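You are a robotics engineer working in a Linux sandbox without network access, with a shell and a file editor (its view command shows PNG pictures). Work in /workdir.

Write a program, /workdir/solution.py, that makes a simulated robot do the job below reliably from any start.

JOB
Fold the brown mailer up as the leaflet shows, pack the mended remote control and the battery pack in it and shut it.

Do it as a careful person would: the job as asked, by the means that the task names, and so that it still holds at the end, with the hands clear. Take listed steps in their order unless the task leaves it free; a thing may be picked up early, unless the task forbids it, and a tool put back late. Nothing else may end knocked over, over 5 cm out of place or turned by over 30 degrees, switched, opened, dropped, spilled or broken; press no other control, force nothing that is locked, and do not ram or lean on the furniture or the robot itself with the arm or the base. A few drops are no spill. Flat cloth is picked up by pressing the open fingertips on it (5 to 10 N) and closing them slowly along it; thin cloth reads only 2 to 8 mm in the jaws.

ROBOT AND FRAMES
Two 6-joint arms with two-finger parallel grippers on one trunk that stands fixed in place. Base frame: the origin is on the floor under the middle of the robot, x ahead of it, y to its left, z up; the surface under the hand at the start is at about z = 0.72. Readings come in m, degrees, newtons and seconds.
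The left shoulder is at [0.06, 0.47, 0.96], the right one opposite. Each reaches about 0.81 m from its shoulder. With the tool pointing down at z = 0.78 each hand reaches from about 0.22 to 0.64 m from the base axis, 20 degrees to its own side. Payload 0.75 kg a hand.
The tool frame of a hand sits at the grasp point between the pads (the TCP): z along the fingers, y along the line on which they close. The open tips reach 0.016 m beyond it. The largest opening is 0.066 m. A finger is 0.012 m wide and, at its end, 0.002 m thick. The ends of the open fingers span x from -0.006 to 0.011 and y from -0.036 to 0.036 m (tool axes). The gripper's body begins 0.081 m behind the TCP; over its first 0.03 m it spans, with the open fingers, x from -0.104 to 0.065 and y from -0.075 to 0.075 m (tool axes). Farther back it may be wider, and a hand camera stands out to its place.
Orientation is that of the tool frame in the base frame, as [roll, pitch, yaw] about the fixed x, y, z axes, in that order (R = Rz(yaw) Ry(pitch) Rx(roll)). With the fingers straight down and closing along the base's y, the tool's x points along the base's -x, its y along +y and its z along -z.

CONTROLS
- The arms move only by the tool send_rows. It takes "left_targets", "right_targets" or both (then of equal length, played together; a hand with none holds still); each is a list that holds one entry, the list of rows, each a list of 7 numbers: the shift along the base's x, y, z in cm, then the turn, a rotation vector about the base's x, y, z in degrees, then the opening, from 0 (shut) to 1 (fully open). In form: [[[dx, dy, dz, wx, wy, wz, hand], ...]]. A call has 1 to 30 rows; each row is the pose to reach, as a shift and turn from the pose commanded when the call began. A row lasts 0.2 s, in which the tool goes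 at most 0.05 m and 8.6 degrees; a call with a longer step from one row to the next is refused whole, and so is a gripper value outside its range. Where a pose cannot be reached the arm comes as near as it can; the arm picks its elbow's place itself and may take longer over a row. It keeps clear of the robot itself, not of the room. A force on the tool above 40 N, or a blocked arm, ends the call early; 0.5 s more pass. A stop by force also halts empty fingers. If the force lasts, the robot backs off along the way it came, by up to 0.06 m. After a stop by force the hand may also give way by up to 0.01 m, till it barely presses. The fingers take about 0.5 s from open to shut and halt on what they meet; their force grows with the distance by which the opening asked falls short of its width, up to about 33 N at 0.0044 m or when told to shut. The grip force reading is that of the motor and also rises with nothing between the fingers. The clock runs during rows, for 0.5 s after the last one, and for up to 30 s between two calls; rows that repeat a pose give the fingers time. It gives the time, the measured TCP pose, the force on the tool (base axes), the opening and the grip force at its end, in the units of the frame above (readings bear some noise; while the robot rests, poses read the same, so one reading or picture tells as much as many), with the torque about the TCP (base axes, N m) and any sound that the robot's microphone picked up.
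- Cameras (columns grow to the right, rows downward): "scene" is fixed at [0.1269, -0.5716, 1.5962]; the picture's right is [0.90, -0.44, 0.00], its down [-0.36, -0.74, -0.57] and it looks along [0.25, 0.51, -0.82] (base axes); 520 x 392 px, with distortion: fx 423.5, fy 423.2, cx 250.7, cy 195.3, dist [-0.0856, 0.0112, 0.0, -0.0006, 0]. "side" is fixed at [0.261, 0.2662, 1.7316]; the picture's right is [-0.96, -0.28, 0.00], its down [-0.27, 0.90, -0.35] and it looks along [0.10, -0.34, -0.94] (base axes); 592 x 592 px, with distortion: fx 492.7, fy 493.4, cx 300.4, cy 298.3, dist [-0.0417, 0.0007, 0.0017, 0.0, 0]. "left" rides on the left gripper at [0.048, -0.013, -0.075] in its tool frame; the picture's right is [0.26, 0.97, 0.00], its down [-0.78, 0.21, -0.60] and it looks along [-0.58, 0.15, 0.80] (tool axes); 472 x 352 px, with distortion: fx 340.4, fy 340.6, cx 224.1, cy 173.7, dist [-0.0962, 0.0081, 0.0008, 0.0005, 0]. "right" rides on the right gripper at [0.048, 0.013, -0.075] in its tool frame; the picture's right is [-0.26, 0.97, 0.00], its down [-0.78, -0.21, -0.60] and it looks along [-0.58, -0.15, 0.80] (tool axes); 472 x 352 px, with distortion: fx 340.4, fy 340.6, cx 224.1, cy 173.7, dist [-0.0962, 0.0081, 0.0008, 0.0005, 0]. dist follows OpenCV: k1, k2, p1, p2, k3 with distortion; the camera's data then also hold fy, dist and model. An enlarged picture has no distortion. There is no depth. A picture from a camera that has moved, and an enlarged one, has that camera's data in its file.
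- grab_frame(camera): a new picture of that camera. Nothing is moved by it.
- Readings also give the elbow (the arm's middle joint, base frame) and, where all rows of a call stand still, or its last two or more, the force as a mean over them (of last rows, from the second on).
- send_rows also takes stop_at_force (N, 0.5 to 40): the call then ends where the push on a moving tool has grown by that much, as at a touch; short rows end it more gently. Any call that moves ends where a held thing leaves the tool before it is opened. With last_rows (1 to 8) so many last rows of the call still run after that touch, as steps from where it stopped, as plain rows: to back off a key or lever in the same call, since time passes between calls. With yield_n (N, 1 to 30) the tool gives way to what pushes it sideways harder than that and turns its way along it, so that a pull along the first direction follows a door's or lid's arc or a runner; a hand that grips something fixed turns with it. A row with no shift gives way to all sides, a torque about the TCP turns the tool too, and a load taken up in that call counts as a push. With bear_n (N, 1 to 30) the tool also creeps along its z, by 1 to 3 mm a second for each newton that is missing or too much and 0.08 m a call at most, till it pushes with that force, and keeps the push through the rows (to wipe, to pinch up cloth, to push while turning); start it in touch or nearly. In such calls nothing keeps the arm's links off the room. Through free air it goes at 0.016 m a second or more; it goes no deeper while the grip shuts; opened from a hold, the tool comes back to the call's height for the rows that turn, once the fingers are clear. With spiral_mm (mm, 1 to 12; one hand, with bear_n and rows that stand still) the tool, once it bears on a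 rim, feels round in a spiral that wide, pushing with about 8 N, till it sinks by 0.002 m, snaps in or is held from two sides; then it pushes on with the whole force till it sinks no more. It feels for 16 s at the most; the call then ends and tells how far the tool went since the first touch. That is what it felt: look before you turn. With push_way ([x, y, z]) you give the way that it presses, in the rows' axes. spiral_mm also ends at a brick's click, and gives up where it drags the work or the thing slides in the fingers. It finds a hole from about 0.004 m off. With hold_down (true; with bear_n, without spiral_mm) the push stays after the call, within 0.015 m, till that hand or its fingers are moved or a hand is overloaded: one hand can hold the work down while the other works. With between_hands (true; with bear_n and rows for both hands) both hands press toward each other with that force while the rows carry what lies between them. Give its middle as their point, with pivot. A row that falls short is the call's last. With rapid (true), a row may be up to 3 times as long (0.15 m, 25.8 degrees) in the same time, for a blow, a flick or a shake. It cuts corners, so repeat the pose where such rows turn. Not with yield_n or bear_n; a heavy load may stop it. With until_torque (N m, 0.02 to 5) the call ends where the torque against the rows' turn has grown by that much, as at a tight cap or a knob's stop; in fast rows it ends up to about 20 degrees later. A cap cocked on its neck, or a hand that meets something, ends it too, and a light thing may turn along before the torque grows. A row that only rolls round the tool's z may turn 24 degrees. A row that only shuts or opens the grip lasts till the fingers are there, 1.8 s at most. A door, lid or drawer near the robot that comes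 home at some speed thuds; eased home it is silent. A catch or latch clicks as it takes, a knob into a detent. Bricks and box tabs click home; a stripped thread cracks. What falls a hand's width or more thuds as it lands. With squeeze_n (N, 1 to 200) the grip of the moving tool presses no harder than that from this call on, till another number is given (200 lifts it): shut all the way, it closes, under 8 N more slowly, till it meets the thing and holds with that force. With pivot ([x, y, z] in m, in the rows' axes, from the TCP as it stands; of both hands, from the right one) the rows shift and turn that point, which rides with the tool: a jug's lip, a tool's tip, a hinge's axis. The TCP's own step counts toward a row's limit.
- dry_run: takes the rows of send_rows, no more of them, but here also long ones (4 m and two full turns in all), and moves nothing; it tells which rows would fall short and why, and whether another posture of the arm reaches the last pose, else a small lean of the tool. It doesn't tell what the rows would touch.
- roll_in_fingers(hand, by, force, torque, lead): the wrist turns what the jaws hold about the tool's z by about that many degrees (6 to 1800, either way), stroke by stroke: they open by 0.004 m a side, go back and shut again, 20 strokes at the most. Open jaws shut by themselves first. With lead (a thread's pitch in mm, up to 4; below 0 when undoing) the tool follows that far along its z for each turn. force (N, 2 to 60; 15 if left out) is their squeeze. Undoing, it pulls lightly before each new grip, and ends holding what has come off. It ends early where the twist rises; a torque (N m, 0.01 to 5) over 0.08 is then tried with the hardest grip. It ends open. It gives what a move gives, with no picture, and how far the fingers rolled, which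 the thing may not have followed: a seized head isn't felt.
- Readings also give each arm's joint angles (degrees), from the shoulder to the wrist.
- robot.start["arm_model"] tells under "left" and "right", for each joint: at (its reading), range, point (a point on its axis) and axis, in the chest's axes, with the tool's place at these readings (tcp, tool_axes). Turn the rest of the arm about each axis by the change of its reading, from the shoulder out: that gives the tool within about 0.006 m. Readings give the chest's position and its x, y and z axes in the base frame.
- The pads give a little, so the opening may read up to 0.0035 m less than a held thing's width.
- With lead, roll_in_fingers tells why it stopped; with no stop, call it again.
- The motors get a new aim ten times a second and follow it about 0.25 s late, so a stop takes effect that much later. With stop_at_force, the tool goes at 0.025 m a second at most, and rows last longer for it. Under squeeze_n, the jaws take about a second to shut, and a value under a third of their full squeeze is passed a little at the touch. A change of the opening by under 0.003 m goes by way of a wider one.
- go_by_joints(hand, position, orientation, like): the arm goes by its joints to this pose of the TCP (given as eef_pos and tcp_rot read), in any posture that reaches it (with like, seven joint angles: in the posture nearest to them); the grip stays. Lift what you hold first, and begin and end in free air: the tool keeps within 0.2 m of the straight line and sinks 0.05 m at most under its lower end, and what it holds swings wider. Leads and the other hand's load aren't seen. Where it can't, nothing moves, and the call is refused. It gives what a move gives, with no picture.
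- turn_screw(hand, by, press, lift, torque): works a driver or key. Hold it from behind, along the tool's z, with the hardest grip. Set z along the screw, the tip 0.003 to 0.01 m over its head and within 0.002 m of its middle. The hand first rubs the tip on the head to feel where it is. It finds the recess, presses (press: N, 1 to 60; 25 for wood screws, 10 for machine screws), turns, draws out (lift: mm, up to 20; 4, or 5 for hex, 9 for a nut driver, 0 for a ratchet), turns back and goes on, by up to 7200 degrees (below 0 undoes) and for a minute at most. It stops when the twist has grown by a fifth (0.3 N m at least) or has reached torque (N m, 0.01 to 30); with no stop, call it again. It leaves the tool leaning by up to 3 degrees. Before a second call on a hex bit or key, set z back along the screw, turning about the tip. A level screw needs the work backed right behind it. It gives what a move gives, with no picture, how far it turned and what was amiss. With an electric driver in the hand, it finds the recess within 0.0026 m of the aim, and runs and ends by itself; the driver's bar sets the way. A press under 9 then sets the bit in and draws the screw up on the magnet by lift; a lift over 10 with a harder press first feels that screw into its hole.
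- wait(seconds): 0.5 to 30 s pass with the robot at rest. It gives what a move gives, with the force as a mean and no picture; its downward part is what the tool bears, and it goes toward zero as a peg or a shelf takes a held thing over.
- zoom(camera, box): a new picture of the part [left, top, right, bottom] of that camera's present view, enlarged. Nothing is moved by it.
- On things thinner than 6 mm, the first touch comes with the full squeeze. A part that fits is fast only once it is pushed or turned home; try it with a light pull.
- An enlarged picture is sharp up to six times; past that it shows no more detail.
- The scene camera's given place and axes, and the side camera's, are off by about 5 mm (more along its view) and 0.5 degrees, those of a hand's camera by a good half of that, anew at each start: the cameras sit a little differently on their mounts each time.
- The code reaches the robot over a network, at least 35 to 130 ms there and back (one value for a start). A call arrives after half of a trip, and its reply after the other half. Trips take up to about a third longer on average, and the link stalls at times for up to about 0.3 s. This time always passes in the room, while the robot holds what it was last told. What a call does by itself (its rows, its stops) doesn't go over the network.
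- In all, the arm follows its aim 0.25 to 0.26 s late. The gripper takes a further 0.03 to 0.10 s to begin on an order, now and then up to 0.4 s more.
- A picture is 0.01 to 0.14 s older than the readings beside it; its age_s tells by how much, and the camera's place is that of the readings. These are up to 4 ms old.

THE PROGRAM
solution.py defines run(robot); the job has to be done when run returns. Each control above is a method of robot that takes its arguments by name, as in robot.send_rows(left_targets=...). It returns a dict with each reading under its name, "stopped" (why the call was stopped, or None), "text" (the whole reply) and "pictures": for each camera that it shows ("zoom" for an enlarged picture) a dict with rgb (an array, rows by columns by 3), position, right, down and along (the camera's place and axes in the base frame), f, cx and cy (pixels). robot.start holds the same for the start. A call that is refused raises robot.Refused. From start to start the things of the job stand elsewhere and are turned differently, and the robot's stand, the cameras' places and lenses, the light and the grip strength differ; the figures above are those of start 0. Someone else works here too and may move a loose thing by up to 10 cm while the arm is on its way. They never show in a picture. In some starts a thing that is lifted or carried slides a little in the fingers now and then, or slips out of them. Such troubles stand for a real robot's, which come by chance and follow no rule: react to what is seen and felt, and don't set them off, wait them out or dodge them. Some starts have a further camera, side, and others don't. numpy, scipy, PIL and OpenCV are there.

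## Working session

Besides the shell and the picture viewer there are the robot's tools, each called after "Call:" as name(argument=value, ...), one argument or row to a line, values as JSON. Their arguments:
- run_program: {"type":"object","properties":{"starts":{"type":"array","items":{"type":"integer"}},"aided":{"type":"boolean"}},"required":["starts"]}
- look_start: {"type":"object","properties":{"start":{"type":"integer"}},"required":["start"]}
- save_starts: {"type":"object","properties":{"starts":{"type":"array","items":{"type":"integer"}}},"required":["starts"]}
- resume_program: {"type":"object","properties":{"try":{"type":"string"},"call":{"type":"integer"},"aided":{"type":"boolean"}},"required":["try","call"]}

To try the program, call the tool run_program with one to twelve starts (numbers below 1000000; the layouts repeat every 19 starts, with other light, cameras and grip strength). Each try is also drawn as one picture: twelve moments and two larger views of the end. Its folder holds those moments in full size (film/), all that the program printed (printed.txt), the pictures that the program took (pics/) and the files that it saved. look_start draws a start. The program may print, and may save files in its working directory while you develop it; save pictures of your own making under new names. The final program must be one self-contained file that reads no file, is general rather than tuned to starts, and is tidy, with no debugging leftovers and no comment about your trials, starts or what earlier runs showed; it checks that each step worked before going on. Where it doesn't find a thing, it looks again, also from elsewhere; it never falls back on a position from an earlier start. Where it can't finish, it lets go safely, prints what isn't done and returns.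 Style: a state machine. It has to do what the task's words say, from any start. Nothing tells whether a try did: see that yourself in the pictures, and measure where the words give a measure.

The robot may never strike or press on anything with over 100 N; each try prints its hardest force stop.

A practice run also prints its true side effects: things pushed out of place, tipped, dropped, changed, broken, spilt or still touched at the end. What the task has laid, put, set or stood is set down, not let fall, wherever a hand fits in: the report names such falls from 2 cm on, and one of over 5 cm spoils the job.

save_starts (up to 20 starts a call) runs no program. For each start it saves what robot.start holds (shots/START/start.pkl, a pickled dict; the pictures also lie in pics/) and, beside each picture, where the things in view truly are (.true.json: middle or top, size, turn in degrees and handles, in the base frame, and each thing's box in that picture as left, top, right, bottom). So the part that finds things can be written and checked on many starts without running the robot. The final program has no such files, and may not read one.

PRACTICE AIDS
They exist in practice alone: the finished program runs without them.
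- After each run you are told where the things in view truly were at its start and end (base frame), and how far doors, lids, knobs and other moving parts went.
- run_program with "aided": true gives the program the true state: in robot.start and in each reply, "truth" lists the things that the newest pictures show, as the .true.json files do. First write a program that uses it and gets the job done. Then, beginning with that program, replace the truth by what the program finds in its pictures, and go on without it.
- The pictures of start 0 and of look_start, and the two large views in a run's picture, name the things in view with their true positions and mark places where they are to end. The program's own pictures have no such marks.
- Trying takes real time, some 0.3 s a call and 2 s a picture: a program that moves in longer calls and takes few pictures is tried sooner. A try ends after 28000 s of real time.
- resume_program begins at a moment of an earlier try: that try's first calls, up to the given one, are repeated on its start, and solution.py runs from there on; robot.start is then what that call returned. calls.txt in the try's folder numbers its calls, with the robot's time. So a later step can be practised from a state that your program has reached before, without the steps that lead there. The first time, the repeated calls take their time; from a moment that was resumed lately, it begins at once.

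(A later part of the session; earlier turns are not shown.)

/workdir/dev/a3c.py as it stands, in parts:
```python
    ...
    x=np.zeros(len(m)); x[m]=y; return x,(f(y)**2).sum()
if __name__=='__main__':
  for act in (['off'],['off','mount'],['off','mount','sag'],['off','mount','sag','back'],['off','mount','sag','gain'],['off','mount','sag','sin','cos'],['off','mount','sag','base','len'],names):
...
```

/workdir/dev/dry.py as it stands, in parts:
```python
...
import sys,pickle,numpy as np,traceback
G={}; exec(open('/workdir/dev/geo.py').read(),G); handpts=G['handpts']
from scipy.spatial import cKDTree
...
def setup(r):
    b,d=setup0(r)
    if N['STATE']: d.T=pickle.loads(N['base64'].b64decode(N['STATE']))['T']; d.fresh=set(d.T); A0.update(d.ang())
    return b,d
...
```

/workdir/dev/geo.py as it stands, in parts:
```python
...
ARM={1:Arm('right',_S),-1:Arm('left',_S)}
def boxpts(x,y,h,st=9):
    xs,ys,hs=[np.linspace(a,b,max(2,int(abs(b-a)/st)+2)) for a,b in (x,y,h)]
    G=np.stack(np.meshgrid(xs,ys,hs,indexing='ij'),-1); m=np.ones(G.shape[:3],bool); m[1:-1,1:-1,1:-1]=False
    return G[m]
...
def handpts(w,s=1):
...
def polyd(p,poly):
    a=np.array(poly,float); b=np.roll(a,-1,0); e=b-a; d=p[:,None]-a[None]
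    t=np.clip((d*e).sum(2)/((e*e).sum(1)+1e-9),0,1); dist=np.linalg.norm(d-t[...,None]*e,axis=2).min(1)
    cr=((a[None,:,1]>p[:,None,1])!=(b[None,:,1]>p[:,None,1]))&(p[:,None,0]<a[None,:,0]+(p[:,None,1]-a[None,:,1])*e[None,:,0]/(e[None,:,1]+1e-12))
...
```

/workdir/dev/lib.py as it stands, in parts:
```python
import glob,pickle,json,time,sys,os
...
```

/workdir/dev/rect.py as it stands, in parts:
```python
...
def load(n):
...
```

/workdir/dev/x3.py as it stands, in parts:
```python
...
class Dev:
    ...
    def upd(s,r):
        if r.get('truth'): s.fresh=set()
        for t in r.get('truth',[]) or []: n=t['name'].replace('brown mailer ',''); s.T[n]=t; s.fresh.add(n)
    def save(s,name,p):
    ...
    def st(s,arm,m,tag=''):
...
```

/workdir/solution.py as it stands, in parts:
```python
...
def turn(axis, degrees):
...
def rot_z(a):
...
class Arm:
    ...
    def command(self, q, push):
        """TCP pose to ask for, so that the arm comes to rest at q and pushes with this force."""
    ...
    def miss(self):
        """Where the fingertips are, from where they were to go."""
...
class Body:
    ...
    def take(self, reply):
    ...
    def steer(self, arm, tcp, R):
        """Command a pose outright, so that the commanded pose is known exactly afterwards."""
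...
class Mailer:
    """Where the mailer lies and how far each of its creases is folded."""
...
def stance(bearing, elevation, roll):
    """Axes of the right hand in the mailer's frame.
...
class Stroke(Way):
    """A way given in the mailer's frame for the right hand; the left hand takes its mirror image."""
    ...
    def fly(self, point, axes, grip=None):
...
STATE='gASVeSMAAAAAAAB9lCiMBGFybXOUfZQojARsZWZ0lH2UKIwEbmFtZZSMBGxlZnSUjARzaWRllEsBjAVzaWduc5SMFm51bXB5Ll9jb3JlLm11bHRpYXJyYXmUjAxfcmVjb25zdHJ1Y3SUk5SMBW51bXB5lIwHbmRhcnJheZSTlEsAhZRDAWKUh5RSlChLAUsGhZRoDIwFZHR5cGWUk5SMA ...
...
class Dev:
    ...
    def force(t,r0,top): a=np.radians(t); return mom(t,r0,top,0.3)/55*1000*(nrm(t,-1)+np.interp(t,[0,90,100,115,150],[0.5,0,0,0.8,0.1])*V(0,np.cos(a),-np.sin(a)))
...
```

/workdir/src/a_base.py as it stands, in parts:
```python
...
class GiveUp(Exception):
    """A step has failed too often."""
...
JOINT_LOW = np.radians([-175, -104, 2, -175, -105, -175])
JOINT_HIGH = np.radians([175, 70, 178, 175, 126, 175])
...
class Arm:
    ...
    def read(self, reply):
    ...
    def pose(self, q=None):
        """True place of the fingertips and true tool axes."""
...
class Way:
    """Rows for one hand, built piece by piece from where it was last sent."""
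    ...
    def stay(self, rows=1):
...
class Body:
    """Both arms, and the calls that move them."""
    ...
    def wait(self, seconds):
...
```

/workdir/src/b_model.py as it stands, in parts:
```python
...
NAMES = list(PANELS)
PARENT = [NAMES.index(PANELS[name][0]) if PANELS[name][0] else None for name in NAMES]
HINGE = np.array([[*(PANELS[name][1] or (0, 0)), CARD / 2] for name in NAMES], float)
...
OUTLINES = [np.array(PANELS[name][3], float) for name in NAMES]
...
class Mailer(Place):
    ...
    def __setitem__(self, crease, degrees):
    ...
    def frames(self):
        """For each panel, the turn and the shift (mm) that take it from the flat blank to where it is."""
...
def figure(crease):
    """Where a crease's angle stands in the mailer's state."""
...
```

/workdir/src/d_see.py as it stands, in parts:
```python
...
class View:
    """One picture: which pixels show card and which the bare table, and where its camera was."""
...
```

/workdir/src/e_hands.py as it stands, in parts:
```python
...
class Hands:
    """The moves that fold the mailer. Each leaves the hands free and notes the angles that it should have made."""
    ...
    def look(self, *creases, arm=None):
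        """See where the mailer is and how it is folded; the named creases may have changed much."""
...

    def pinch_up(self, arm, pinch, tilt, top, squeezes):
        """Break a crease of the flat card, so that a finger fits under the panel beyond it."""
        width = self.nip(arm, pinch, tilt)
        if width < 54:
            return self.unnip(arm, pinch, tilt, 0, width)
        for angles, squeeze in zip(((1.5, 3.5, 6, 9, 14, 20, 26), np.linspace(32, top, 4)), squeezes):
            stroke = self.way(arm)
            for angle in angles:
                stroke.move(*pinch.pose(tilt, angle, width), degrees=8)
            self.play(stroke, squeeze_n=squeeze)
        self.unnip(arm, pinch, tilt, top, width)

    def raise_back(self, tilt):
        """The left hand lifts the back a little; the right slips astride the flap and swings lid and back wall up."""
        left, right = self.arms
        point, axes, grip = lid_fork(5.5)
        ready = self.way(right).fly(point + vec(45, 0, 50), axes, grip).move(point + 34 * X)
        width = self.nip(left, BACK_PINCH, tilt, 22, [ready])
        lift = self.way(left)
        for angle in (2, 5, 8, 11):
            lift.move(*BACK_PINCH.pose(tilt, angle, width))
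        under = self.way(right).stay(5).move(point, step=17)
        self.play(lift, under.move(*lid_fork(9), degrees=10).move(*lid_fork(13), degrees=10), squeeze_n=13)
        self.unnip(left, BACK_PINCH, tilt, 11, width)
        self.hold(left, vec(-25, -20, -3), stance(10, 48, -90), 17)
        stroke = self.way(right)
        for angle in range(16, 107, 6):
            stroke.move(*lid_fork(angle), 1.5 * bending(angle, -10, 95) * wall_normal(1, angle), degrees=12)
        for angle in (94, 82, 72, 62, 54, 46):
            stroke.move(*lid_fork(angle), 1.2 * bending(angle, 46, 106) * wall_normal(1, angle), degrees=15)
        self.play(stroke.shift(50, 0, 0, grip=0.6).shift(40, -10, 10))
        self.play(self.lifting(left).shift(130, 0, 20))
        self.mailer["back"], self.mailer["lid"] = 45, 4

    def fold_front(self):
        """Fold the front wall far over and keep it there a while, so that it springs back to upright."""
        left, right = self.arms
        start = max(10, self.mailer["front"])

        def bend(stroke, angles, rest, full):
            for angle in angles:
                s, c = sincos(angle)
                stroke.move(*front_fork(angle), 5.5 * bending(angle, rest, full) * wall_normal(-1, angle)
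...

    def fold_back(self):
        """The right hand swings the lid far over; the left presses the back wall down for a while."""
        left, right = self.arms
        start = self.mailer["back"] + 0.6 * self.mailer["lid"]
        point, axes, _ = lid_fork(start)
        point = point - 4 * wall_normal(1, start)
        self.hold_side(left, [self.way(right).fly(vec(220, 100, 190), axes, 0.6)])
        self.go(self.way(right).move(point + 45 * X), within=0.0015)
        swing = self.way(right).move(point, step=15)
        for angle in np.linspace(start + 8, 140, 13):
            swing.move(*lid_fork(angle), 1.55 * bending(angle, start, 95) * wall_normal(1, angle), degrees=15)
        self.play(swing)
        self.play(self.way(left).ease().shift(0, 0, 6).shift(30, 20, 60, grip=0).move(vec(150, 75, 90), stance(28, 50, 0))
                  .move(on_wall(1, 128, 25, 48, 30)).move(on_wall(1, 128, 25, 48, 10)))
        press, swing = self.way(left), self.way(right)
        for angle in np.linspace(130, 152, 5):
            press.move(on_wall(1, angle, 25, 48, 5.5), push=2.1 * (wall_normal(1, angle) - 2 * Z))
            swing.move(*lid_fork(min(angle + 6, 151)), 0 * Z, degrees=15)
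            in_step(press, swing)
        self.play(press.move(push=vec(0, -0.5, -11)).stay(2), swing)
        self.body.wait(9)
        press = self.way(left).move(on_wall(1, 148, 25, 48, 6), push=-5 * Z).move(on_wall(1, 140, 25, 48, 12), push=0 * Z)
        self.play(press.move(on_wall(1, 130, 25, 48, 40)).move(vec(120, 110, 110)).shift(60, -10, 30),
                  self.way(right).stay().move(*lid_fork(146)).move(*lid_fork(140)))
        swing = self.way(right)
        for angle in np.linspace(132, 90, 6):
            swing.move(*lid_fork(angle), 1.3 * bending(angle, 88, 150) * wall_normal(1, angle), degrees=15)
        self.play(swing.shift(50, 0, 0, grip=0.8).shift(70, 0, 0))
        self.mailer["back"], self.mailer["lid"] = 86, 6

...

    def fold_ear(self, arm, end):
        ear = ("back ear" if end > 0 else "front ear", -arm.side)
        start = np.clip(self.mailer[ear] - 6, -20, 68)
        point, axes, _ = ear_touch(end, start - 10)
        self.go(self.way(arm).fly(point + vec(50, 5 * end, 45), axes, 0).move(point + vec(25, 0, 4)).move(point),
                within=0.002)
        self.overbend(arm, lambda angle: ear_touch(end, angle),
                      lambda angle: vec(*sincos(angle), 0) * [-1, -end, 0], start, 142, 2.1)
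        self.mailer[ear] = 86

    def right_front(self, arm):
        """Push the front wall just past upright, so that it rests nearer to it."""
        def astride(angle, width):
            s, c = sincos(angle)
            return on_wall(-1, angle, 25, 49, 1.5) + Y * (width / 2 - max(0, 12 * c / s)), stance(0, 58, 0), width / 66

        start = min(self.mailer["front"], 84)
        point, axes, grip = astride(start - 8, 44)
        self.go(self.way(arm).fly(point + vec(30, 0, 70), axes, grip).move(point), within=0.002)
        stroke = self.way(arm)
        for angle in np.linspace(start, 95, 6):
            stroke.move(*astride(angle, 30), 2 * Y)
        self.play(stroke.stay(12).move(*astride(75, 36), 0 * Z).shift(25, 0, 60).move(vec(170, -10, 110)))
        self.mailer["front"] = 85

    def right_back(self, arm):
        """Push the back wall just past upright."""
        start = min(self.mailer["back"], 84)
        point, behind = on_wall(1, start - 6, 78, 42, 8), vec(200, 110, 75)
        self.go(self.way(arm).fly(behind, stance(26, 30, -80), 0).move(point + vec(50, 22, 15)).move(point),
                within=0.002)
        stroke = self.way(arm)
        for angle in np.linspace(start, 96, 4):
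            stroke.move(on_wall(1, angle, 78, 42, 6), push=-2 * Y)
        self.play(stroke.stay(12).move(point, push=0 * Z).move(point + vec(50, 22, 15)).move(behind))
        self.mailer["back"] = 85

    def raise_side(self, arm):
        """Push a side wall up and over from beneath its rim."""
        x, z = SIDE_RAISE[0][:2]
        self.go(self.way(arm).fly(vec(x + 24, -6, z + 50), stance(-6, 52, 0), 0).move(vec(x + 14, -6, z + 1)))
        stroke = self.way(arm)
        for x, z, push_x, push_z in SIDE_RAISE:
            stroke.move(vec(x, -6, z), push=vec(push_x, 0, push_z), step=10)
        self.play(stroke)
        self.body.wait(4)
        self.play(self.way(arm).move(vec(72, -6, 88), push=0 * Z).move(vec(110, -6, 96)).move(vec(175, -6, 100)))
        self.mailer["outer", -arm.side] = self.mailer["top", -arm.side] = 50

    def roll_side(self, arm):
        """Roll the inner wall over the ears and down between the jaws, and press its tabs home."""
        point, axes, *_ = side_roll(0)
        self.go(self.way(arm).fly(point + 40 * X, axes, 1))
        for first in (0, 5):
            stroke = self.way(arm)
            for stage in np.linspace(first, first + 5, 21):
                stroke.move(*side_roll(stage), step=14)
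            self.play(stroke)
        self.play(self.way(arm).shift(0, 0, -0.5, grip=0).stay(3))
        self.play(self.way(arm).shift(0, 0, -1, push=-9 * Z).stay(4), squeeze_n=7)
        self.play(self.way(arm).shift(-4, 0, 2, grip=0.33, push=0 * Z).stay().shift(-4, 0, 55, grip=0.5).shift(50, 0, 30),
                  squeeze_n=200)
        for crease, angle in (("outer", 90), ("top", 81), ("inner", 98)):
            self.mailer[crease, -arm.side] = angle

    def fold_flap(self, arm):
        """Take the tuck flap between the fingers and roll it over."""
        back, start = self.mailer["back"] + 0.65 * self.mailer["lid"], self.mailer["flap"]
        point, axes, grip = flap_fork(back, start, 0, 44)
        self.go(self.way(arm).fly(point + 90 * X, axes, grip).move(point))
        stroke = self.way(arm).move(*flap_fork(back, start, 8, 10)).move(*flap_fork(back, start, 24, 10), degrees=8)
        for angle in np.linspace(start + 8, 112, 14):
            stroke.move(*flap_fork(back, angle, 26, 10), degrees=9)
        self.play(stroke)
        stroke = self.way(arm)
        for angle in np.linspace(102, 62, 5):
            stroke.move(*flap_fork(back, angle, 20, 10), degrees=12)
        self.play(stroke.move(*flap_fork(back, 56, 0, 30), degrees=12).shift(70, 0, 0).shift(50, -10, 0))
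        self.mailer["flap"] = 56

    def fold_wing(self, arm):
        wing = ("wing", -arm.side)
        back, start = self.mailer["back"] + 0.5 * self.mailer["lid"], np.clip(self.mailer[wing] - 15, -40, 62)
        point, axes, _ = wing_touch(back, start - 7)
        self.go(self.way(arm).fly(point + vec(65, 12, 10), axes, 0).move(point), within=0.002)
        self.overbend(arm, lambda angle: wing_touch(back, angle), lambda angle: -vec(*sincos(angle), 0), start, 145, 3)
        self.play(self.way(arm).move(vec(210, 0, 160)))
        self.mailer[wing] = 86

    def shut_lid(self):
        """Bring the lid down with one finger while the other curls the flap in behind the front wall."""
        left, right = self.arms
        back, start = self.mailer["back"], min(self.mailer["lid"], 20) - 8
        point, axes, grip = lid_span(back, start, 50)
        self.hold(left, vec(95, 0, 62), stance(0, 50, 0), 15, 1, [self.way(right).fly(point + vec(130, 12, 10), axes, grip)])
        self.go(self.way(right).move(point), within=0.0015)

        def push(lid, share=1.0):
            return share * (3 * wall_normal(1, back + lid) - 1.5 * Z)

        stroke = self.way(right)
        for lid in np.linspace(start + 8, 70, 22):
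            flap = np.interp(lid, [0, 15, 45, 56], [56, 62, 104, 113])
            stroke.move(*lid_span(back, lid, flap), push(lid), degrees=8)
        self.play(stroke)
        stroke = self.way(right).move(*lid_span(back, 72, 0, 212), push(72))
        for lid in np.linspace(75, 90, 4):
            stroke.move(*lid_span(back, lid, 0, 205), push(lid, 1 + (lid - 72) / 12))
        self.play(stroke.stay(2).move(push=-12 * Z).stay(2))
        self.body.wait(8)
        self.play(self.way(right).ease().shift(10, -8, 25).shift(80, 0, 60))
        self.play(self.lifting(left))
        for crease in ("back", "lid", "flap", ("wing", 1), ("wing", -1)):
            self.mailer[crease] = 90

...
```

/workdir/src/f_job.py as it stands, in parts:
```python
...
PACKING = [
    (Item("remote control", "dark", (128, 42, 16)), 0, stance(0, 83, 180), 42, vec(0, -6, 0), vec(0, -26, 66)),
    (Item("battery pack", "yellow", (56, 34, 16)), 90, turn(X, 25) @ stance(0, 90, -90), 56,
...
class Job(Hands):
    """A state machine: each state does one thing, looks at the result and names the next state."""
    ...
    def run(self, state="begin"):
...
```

```bash
cd /workdir && cat > dev/dry2.py <<'E'
# dry run of the production moves: perfect arms; reach, slab, table, card, hand-hand
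exec(open('/workdir/dev/lib.py').read()); import traceback
g=open('/workdir/dev/geo.py').read(); exec(g[g.index('def boxpts'):])
from scipy.spatial import cKDTree
EXEMPT={'raise_back':'back lid flap wing','fold_front':'front','fold_back':'back lid flap wing','fold_ear':'ear','right_front':'front','right_back':'back','raise_side':'outer top inner ear','roll_side':'outer top inner ear','clamp':'front','unclamp':'front','fold_flap':'flap','fold_wing':'wing','shut_lid':'lid flap wing back','pinch_up':'top inner'}
def short(n): return n if isinstance(n,str) else ('R' if n[1]>0 else 'L')+''.join(w[0] for w in n[0].split())
def dry(k,off=(0,0,0),lim=6,only=None,setup=None,state='begin'):
    class Rb: start=pickle.load(open('/workdir/shots/%d/start.pkl'%k,'rb')); Refused=KeyError
    t=json.load(open(glob.glob('/workdir/shots/%d/pics/*scene.true.json'%k)[0])); t=t if isinstance(t,list) else t.get('things',t)
    for f in glob.glob('/workdir/shots/%d/pics/*.true.json'%k): u=json.load(open(f)); t+=u if isinstance(u,list) else u['things']
    T={x['name']:x for x in t}; secs=[0]; seen=set()
    def play(s,*ways,**o):
        n=max(len(w.rows) for w in ways); secs[0]+=0.2*n+0.6; worst={}; st=[f for f in traceback.extract_stack() if f.filename.endswith(('e_hands.py','f_job.py'))]; fn=[f.name for f in st]
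        ex=' '.join(EXEMPT.get(f,'') for f in fn).split(); m=job.mailer; FR=m.frames()
        def put(k,v,i,l=''):
            if k not in worst or v<worst[k][0]: worst[k]=(round(float(v)),i,str(l))
        for w in ways: w.stay(n-len(w.rows))
        for i in range(n):
            for w in ways: a=w.arm; a.q=a.goal=w.rows[i][0]; a.grip=w.rows[i][1]; a.push=w.rows[i][2]; a.opening=0.066*a.grip
            if only and not set(only)&set(fn): continue
            C={}
            for h,a in s.arms.items(): tip,R=a.pose(); P,L=handpts(66*a.grip,-a.side); C[h]=tip*1000+P@R.T,L
            for w in ways:
                a=w.arm; P,L=C[a.name]; h=a.name[0]; q=a.q
                put(h+'room',np.degrees(min((q-JOINT_LOW).min(),(JOINT_HIGH-q).min(),abs(q[4]),q[2]-0.3)),i,np.degrees(q).round())
                mm=(L!='tip')&(L!='fing'); z=P[mm,2]-720; put(h+'table',z.min(),i,L[mm][z.argmin()])
                kk=np.maximum(P[:,0]-185,P[:,2]-840); put(h+'slab',kk.min(),i,L[kk.argmin()])
                for name,Rp,tp,poly in zip(NAMES,*FR,OUTLINES):
                    if abs(Rp[2,2]-1)<1e-3 and tp[2]<725 or any(z in str(name) for z in ex): continue
                    p=(P-tp)@Rp; mm=(np.abs(p[:,2]-1.5)<9)&(L!='tip')
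                    if mm.any(): sd=polyd(p[mm,:2],poly); dd=np.hypot(np.maximum(sd,0),p[mm,2]-1.5)-1.5; put(h+':'+short(name),dd.min()+4,i,L[mm][dd.argmin()])
            D=cKDTree(C['left'][0]).query(C['right'][0][::2])[0]; put('hands',D.min()-4-20*('survey' in fn),i,C['right'][1][::2][D.argmin()])
        if s.__dict__.get('width') and a.grip==0: a.opening=s.width/1000
        if fn[-1]=='nip': ways[0].arm.opening=0.06
        bad={k:v for k,v in worst.items() if v[0]<lim}; key=(st[-1].lineno,tuple(bad))
        if bad and key not in seen: seen.add(key); print(k,'>'.join(fn[1:]),st[-1].lineno,'of',n,bad)
    Body.play=play; Body.regain=Body.take=Body.settle=lambda s,*a,**k:None; Body.wait=lambda s,t:secs.__setitem__(0,secs[0]+t)
    job=Job(Rb); job.picture=lambda arm=None:None; first=[1]; G=globals()
    def measure(m,v,c):
        if m['front']>80 and first: first.pop(); m.state[:3]+=off; 
        if m['back ear',-1]>80 and m['front']==86: m['front']=m['back']=80
        job.body.width=0; return True
    def search(m,*a): x=T['brown mailer']; m.state[:3]=*np.array(x['centre'][:2])*1000,x['yaw']
    def spot(it,v): x=[T[n] for n in T if it.name in n][0]; it.state[:]=*np.array(x['centre'][:2])*1000,x['yaw']+90*(it.colour=='dark'); job.body.width=it.size[it.colour=='dark']; return True
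    G.update(measure=measure,search=search,spot=spot,fit=lambda *a,**k:None)
    def rec(): traceback.print_exc(limit=-4); raise GiveUp('dry')
    job.recover=lambda:(_ for _ in ()).throw(GiveUp('dry'))
    add=Way.add
    def add2(s,q):
        try: add0(s,q)
        except Trouble: print(k,'UNREACHABLE',[(f.name,f.lineno) for f in traceback.extract_stack() if f.filename.endswith(('e_hands.py','f_job.py'))][1:],None if q is None else np.degrees(q),np.degrees(s.q)); raise
    Way.add=add2
    if setup: setup(job)
    job.run(state); print(k,'%.0f s'%secs[0])
add0=Way.add
if __name__=='__main__':
    for k in eval(sys.argv[1]): dry(k,*[eval(a) for a in sys.argv[2:]])
E
time python3 dev/dry2.py [0]
```

```text
0 front_wall>bring_to>slide 99 of 20 {'l:Lbe': (3, 16, 'fing'), 'r:Rbe': (3, 16, 'fing')}
0 walls_upright>right_back 256 of 27 {'l:Lw': (5, 26, 'fing')}
0 walls_upright>right_back 261 of 24 {'l:lid': (3, 3, 'fing'), 'l:Lw': (3, 15, 'fing')}
0 side_walls>raise_side 271 of 26 {'r:Rw': (3, 25, 'rail')}
0 side_walls>raise_side 271 of 26 {'l:Lw': (3, 25, 'rail')}
0 pack 170 of 12 {'r:lid': (3, 8, 'rail')}
0 pack 172 of 19 {'r:lid': (4, 3, 'rail')}
0 lid_flaps>fold_flap 300 of 19 {'r:Rw': (3, 18, 'fing')}
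0 lid_flaps>fold_flap 304 of 15 {'r:Rw': (3, 1, 'fing')}
The mailer is folded, packed and shut.
0 560 s
real	0m16.278s
user	0m16.014s
sys	0m0.181s
```

```bash
cd /workdir && sed -i 's/stance(-6, 52, 0)/stance(-9, 52, 0)/' src/e_hands.py && sed -i 's/42, vec(0, -6, 0)/42, vec(0, -8, 0)/' src/f_job.py && (python3 dev/dry2.py "range(1,10)" "(0,0,0)" 6 "['slide','pack']" > /tmp/d1 & python3 dev/dry2.py "range(10,19)" "(0,0,0)" 6 "['slide','pack']" > /tmp/d2; wait); cat /tmp/d1 /tmp/d2 | grep -v -e "'l:Lbe'" -e "r:lid" -e folded -e ' s$' | cut -c1-220; for o in "(15,15,5)" "(15,-15,-5)" "(-20,15,-5)" "(-20,-15,5)"; do python3 dev/dry2.py [0] "$o" 3 | grep -v -e folded -e ' s$'| cut -c1-200; echo; done
```

```text
1 side_creases>bring_to>slide 99 of 26 {'lslab': (2, 23, 'rail')}
6 side_creases>bring_to>slide 99 of 25 {'lslab': (5, 23, 'rail')}
17 UNREACHABLE [('side_creases', 53), ('bring_to', 43), ('slide', 90)] [ -17.    11.9  170.9 -138.2   32.  -176.3] [ -17.     0.5  171.2 -122.4   24.8  165.9]
side creases: the left arm cannot reach there
Not done: dry; the steps from 'side creases' on are left.
```

```bash
cd /workdir && cat > dev/h.py <<'E'

# ======== development harness
import pickle, time, base64, traceback, zlib
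from PIL import Image
np.set_printoptions(precision=1,suppress=True,linewidth=170)
TN={'front':'front wall','back':'back wall','lid':'lid','flap':'tuck flap'}
for s_,n_ in ((1,'right'),(-1,'left')):
    for a_,b_ in (('front ear','front ear'),('back ear','back ear'),('wing','lid wing'),('outer','outer wall'),('top','wall top'),('inner','inner wall')): TN[a_,s_]=n_+' '+b_
def short(n): return n if isinstance(n,str) else ('R' if n[1]>0 else 'L')+''.join(w[0] for w in n[0].split())
class D: T={}; fresh=set(); gauge=np.zeros(3); calls=0; k=0; job=None; marks=0; pics={}; cpu=0
def upd(r):
    for t in r.get('truth',[]) or []: n=t['name'].replace('brown mailer ',''); D.T[n]=t; D.fresh.add(n)
def to_mine(x,y,yaw):
    p=turn(Z,D.gauge[2])[:2,:2]@[x-330,y]+[330,0]+D.gauge[:2]; return np.r_[p,yaw+D.gauge[2]]
def truth(like):
    m=Mailer(0,0,0); m.state[3:]=like[3:]; known=np.zeros(len(like),bool); known[:3]=True
    for k,n in TN.items():
        if n in D.fresh: m[k]=D.T[n]['now']; known[figure(k)]=True
    F=m.frames(); A=[[0,0]]; B=[D.T['brown mailer']['centre'][:2]]
    for k,n in TN.items():
        i=q=NAMES.index(k); ok=True
        while q: ok&=known[q+2]; q=PARENT[q]
        if not ok or not isinstance(k,str) and k[0] not in('outer','top','inner'): continue
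        A.append((F[0][i]@HINGE[i]+F[1][i])[:2]); B.append(D.T[n]['pivot'][:2])
        P=OUTLINES[i]; c=np.r_[(P.min(0)+P.max(0))/2,1.5]
        if k in('front','back','lid') or k[0] in('outer','top'): A.append((F[0][i]@c+F[1][i])[:2]); B.append(D.T[n]['centre'][:2])
    A=np.array(A);B=np.array(B)*1000; a=A-A.mean(0); b=B-B.mean(0); y0=np.radians(D.T['brown mailer']['yaw'])
    yaw=np.arctan2((a[:,0]*b[:,1]-a[:,1]*b[:,0]).sum()+1000*np.sin(y0),(a*b).sum()+1000*np.cos(y0))
    m.state[:3]=to_mine(*(B.mean(0)-rot_z(yaw)[:2,:2]@A.mean(0)),np.degrees(yaw)); return m.state,known
class Spy:
    def __init__(s,r): s.r=r; s.start=r.start; s.Refused=r.Refused; upd(r.start)
    def __getattr__(s,n):
        def f(**k):
            D.calls+=1
            if n not in('grab_frame','zoom'): D.fresh=set()
            r=getattr(s.r,n)(**k); upd(r)
            if r.get('stopped'): print('   STOP',r['stopped'][:75])
            for line in r['text'].split('\n'):
                if any(w in line.lower() for w in ('click','thud','sound','crack','heard','short','reach')): print('   TEXT',line[:200])
            return r
        return f
_init=View.__init__
def init(s,p,arm=None):
    _init(s,p,arm); s.raw=(p,pickle.loads(pickle.dumps(arm.__dict__)) if arm else None)
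View.__init__=init
def dump(kind,views,**more):
    D.k+=1; name='%s%02d'%(kind,D.k)
    raws=[(dict(p,rgb=cv2.imencode('.png',p['rgb'])[1].tobytes()),a) for p,a in (v.raw for v in views)]
    pickle.dump(dict(views=raws,T=D.T,fresh=D.fresh,gauge=D.gauge,**more),open(name+'.pkl','wb')); return name
def show(st,known=None,ref=None,lim=3):
    return ' '.join('%s=%.0f'%(short(n),st[figure(n)]) for n in NAMES[1:] if (known is None or known[figure(n)]) and abs(st[figure(n)]-(0 if ref is None else ref[figure(n)]))>=lim)
_measure=measure
def measure(m,views,creases):
    before=m.state.copy(); t0=time.process_time(); ok=_measure(m,views,creases); got=m.state.copy(); cpu=time.process_time()-t0
    if 'brown mailer' not in D.T:
        name=dump('look',views,before=before,creases=creases,got=got); print(name,'%.0fs'%D.job.body.reply['clock'],ok,got[:3],show(got,ref=D.last,lim=2.5)); D.last=got; return ok
    tr,known=truth(got); name=dump('look',views,before=before,creases=creases,truth=tr,known=known,got=got)
    want=np.array([n in creases and len(creases)<8 for n in NAMES[1:]]); e=got-tr
    print(name,'%.0fs'%D.job.body.reply['clock'],tr[:3],show(tr,known,np.where(np.r_[0,0,0,want],-999,D.last),2.5),'| err',e[:3],show(e,known,lim=3.5),'' if ok else 'NOT OK')
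    D.last=np.where(known,tr,D.last)
    if TRUST: m.state[:]=np.where(known,tr,before); return True
    return ok
D.last=np.zeros(19)
_spot=spot
def spot(it,views):
    ok=_spot(it,views); t=[x for n,x in D.T.items() if it.name in n]
    if not t: print(dump('item',views,item=it.name),ok,it.state); return ok
    t=t[0]; tr=to_mine(*np.array(t['centre'][:2])*1000,t['yaw']+90*(it.colour=='dark')); e=it.state-tr; e[2]=(e[2]+90)%180-90
    print(dump('item',views,item=it.name,truth=tr),ok,tr,'err',e)
    if TRUST: it.state[:]=tr; return True
    return ok
_survey=Hands.survey
def survey(s):
    views=_survey(s)
    if 'brown mailer' in D.T:
        tr=truth(s.mailer.state)[0]; D.gauge=np.r_[0,0,s.mailer.state[2]-tr[2]]; D.gauge[:2]=s.mailer.state[:2]-to_mine(*tr[:3])[:2]
    print(dump('survey',views,got=s.mailer.state),'gauge',D.gauge,[np.degrees(a.offsets) for a in s.arms]); return views
Hands.survey=survey
def mark(job,state):
    D.marks+=1; S=dict(arms={a.name:a.__dict__ for a in job.arms},mailer=job.mailer.state,attempts=job.attempts,unpacked=len(job.unpacked),state=state,gauge=D.gauge,last=D.last,clock=job.body.reply['clock'],calls=D.calls)
    pickle.dump(S,open('mark%02d.pkl'%D.marks,'wb')); print('-- m%d %s (call %d)'%(D.marks,state,D.calls)) if state!=D.state else None; D.state=state
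    if state==STOP_AT: raise SystemExit
D.state=None
for n_ in 'begin side_creases lid_up front_wall back_wall ears walls_upright side_walls pack lid_flaps shut'.split():
    def w_(s,f=getattr(Job,n_),n=n_): mark(s,n); return f(s)
    setattr(Job,n_,w_)
def note(job,arm,tag=''):
    w=job.way(arm); tr,known=truth(job.mailer.state); F=w.frame
    print('    ',tag,arm.name[0],'miss',arm.miss()@F*1000,'F',arm.force@F,'op %.1f'%(arm.opening*1000),'box',tr[:3]-job.mailer.state[:3],show(tr,known,job.mailer.state,4))
_play=Body.play
def play(s,*ways,**o):
    _play(s,*ways,**o); st=[f for f in traceback.extract_stack() if f.name in NOTES]
    if st and 'brown mailer' in D.T and not any(f.name in('settle','go','stand_back','resume') for f in traceback.extract_stack()): note(D.job,ways[0].arm,'%s:%d'%(st[-1].name,st[-1].lineno))
Body.play=play
def setup(robot):
    job=D.job=Job(Spy(robot)); state='begin'
    if STATE:
        S=pickle.loads(base64.b64decode(STATE))
        for a in job.arms: a.__dict__.update(S['arms'][a.name])
        job.mailer.state[:]=S['mailer']; job.attempts=S['attempts']; job.unpacked=job.unpacked[2-S['unpacked']:]; state=S['state']; D.gauge=S['gauge']; D.last=S['last']; D.calls=S['calls']
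    return job,state
def run(robot):
    job,state=setup(robot)
    try: job.run(state)
    except SystemExit: pass
E
cat > dev/mk2.py <<'E'
import sys,glob,base64,pickle,re
# mk2.py [TRUST=1] [STOP_AT='x'] [NOTES=[..]] [FROM='run/mark'] [EXTRA='file']
o=dict(TRUST=0,STOP_AT=None,NOTES=[],FROM=None,EXTRA=None)
for a in sys.argv[1:]: k,v=a.split('=',1); o[k]=v.split(',') if k=='NOTES' else int(v) if k=='TRUST' else v
src=''.join(open(f).read() for f in sorted(glob.glob('/workdir/src/[a-y]_*.py'))); st=''
if o['FROM']:
    r,k=o['FROM'].split('/'); D=glob.glob('/workdir/runs/%03d_*'%int(r))[0]; raw=open(D+'/mark%02d.pkl'%int(k),'rb').read(); st=base64.b64encode(raw).decode(); S=pickle.loads(raw)
    print(D.split('/')[-1],S['state'],'clock',S['clock'],[l.strip()[:40] for l in open(D+'/calls.txt') if l.split()[0].isdigit() and abs(int(l.split()[0])-S['calls'])<=1],'call',S['calls'])
s=src+'\nSTATE=%r\n'%st+''.join('%s=%r\n'%(k,o[k]) for k in ('TRUST','STOP_AT','NOTES'))+open('/workdir/dev/h.py').read()+(open(o['EXTRA']).read() if o['EXTRA'] else '')
compile(s,'solution.py','exec'); open('/workdir/solution.py','w').write(s)
E
cat > dev/t1.py <<'E'
def run(robot):
    job,state=setup(robot); L,R=job.arms; b=job.body
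    job.survey(); job.look()
    def rd(t): print(t,L.tcp*1000,R.tcp*1000)
    job.play(Stroke(R,BENCH).fly(vec(260,-30,40),stance(0,70,0),0).stay(3)); rd('before')
    b.steer(R,*R.command(R.goal,0*Z)); rd('joints'); b.wait(1); rd('wait'); b.steer(R,*R.command(R.goal,0*Z)); rd('joints'); b.wait(1); rd('wait')
    b.take(job.robot.send_rows(right_targets=[[[0,0,-0.5*k,0,0,0,0] for k in range(1,14)]],stop_at_force=6)); rd('stop'); b.wait(1); rd('wait')
    b.take(job.robot.send_rows(right_targets=[[[0,0,0,0,0,0,0]]])); rd('still'); b.take(job.robot.send_rows(left_targets=[[[0,0,0,0,0,0,1]]])); rd('still')
    b.take(job.robot.send_rows(right_targets=[[[0,0,3,0,0,0,0]]]))
E
python3 dev/mk2.py TRUST=1 EXTRA=dev/t1.py
```

```text
(no output)
```

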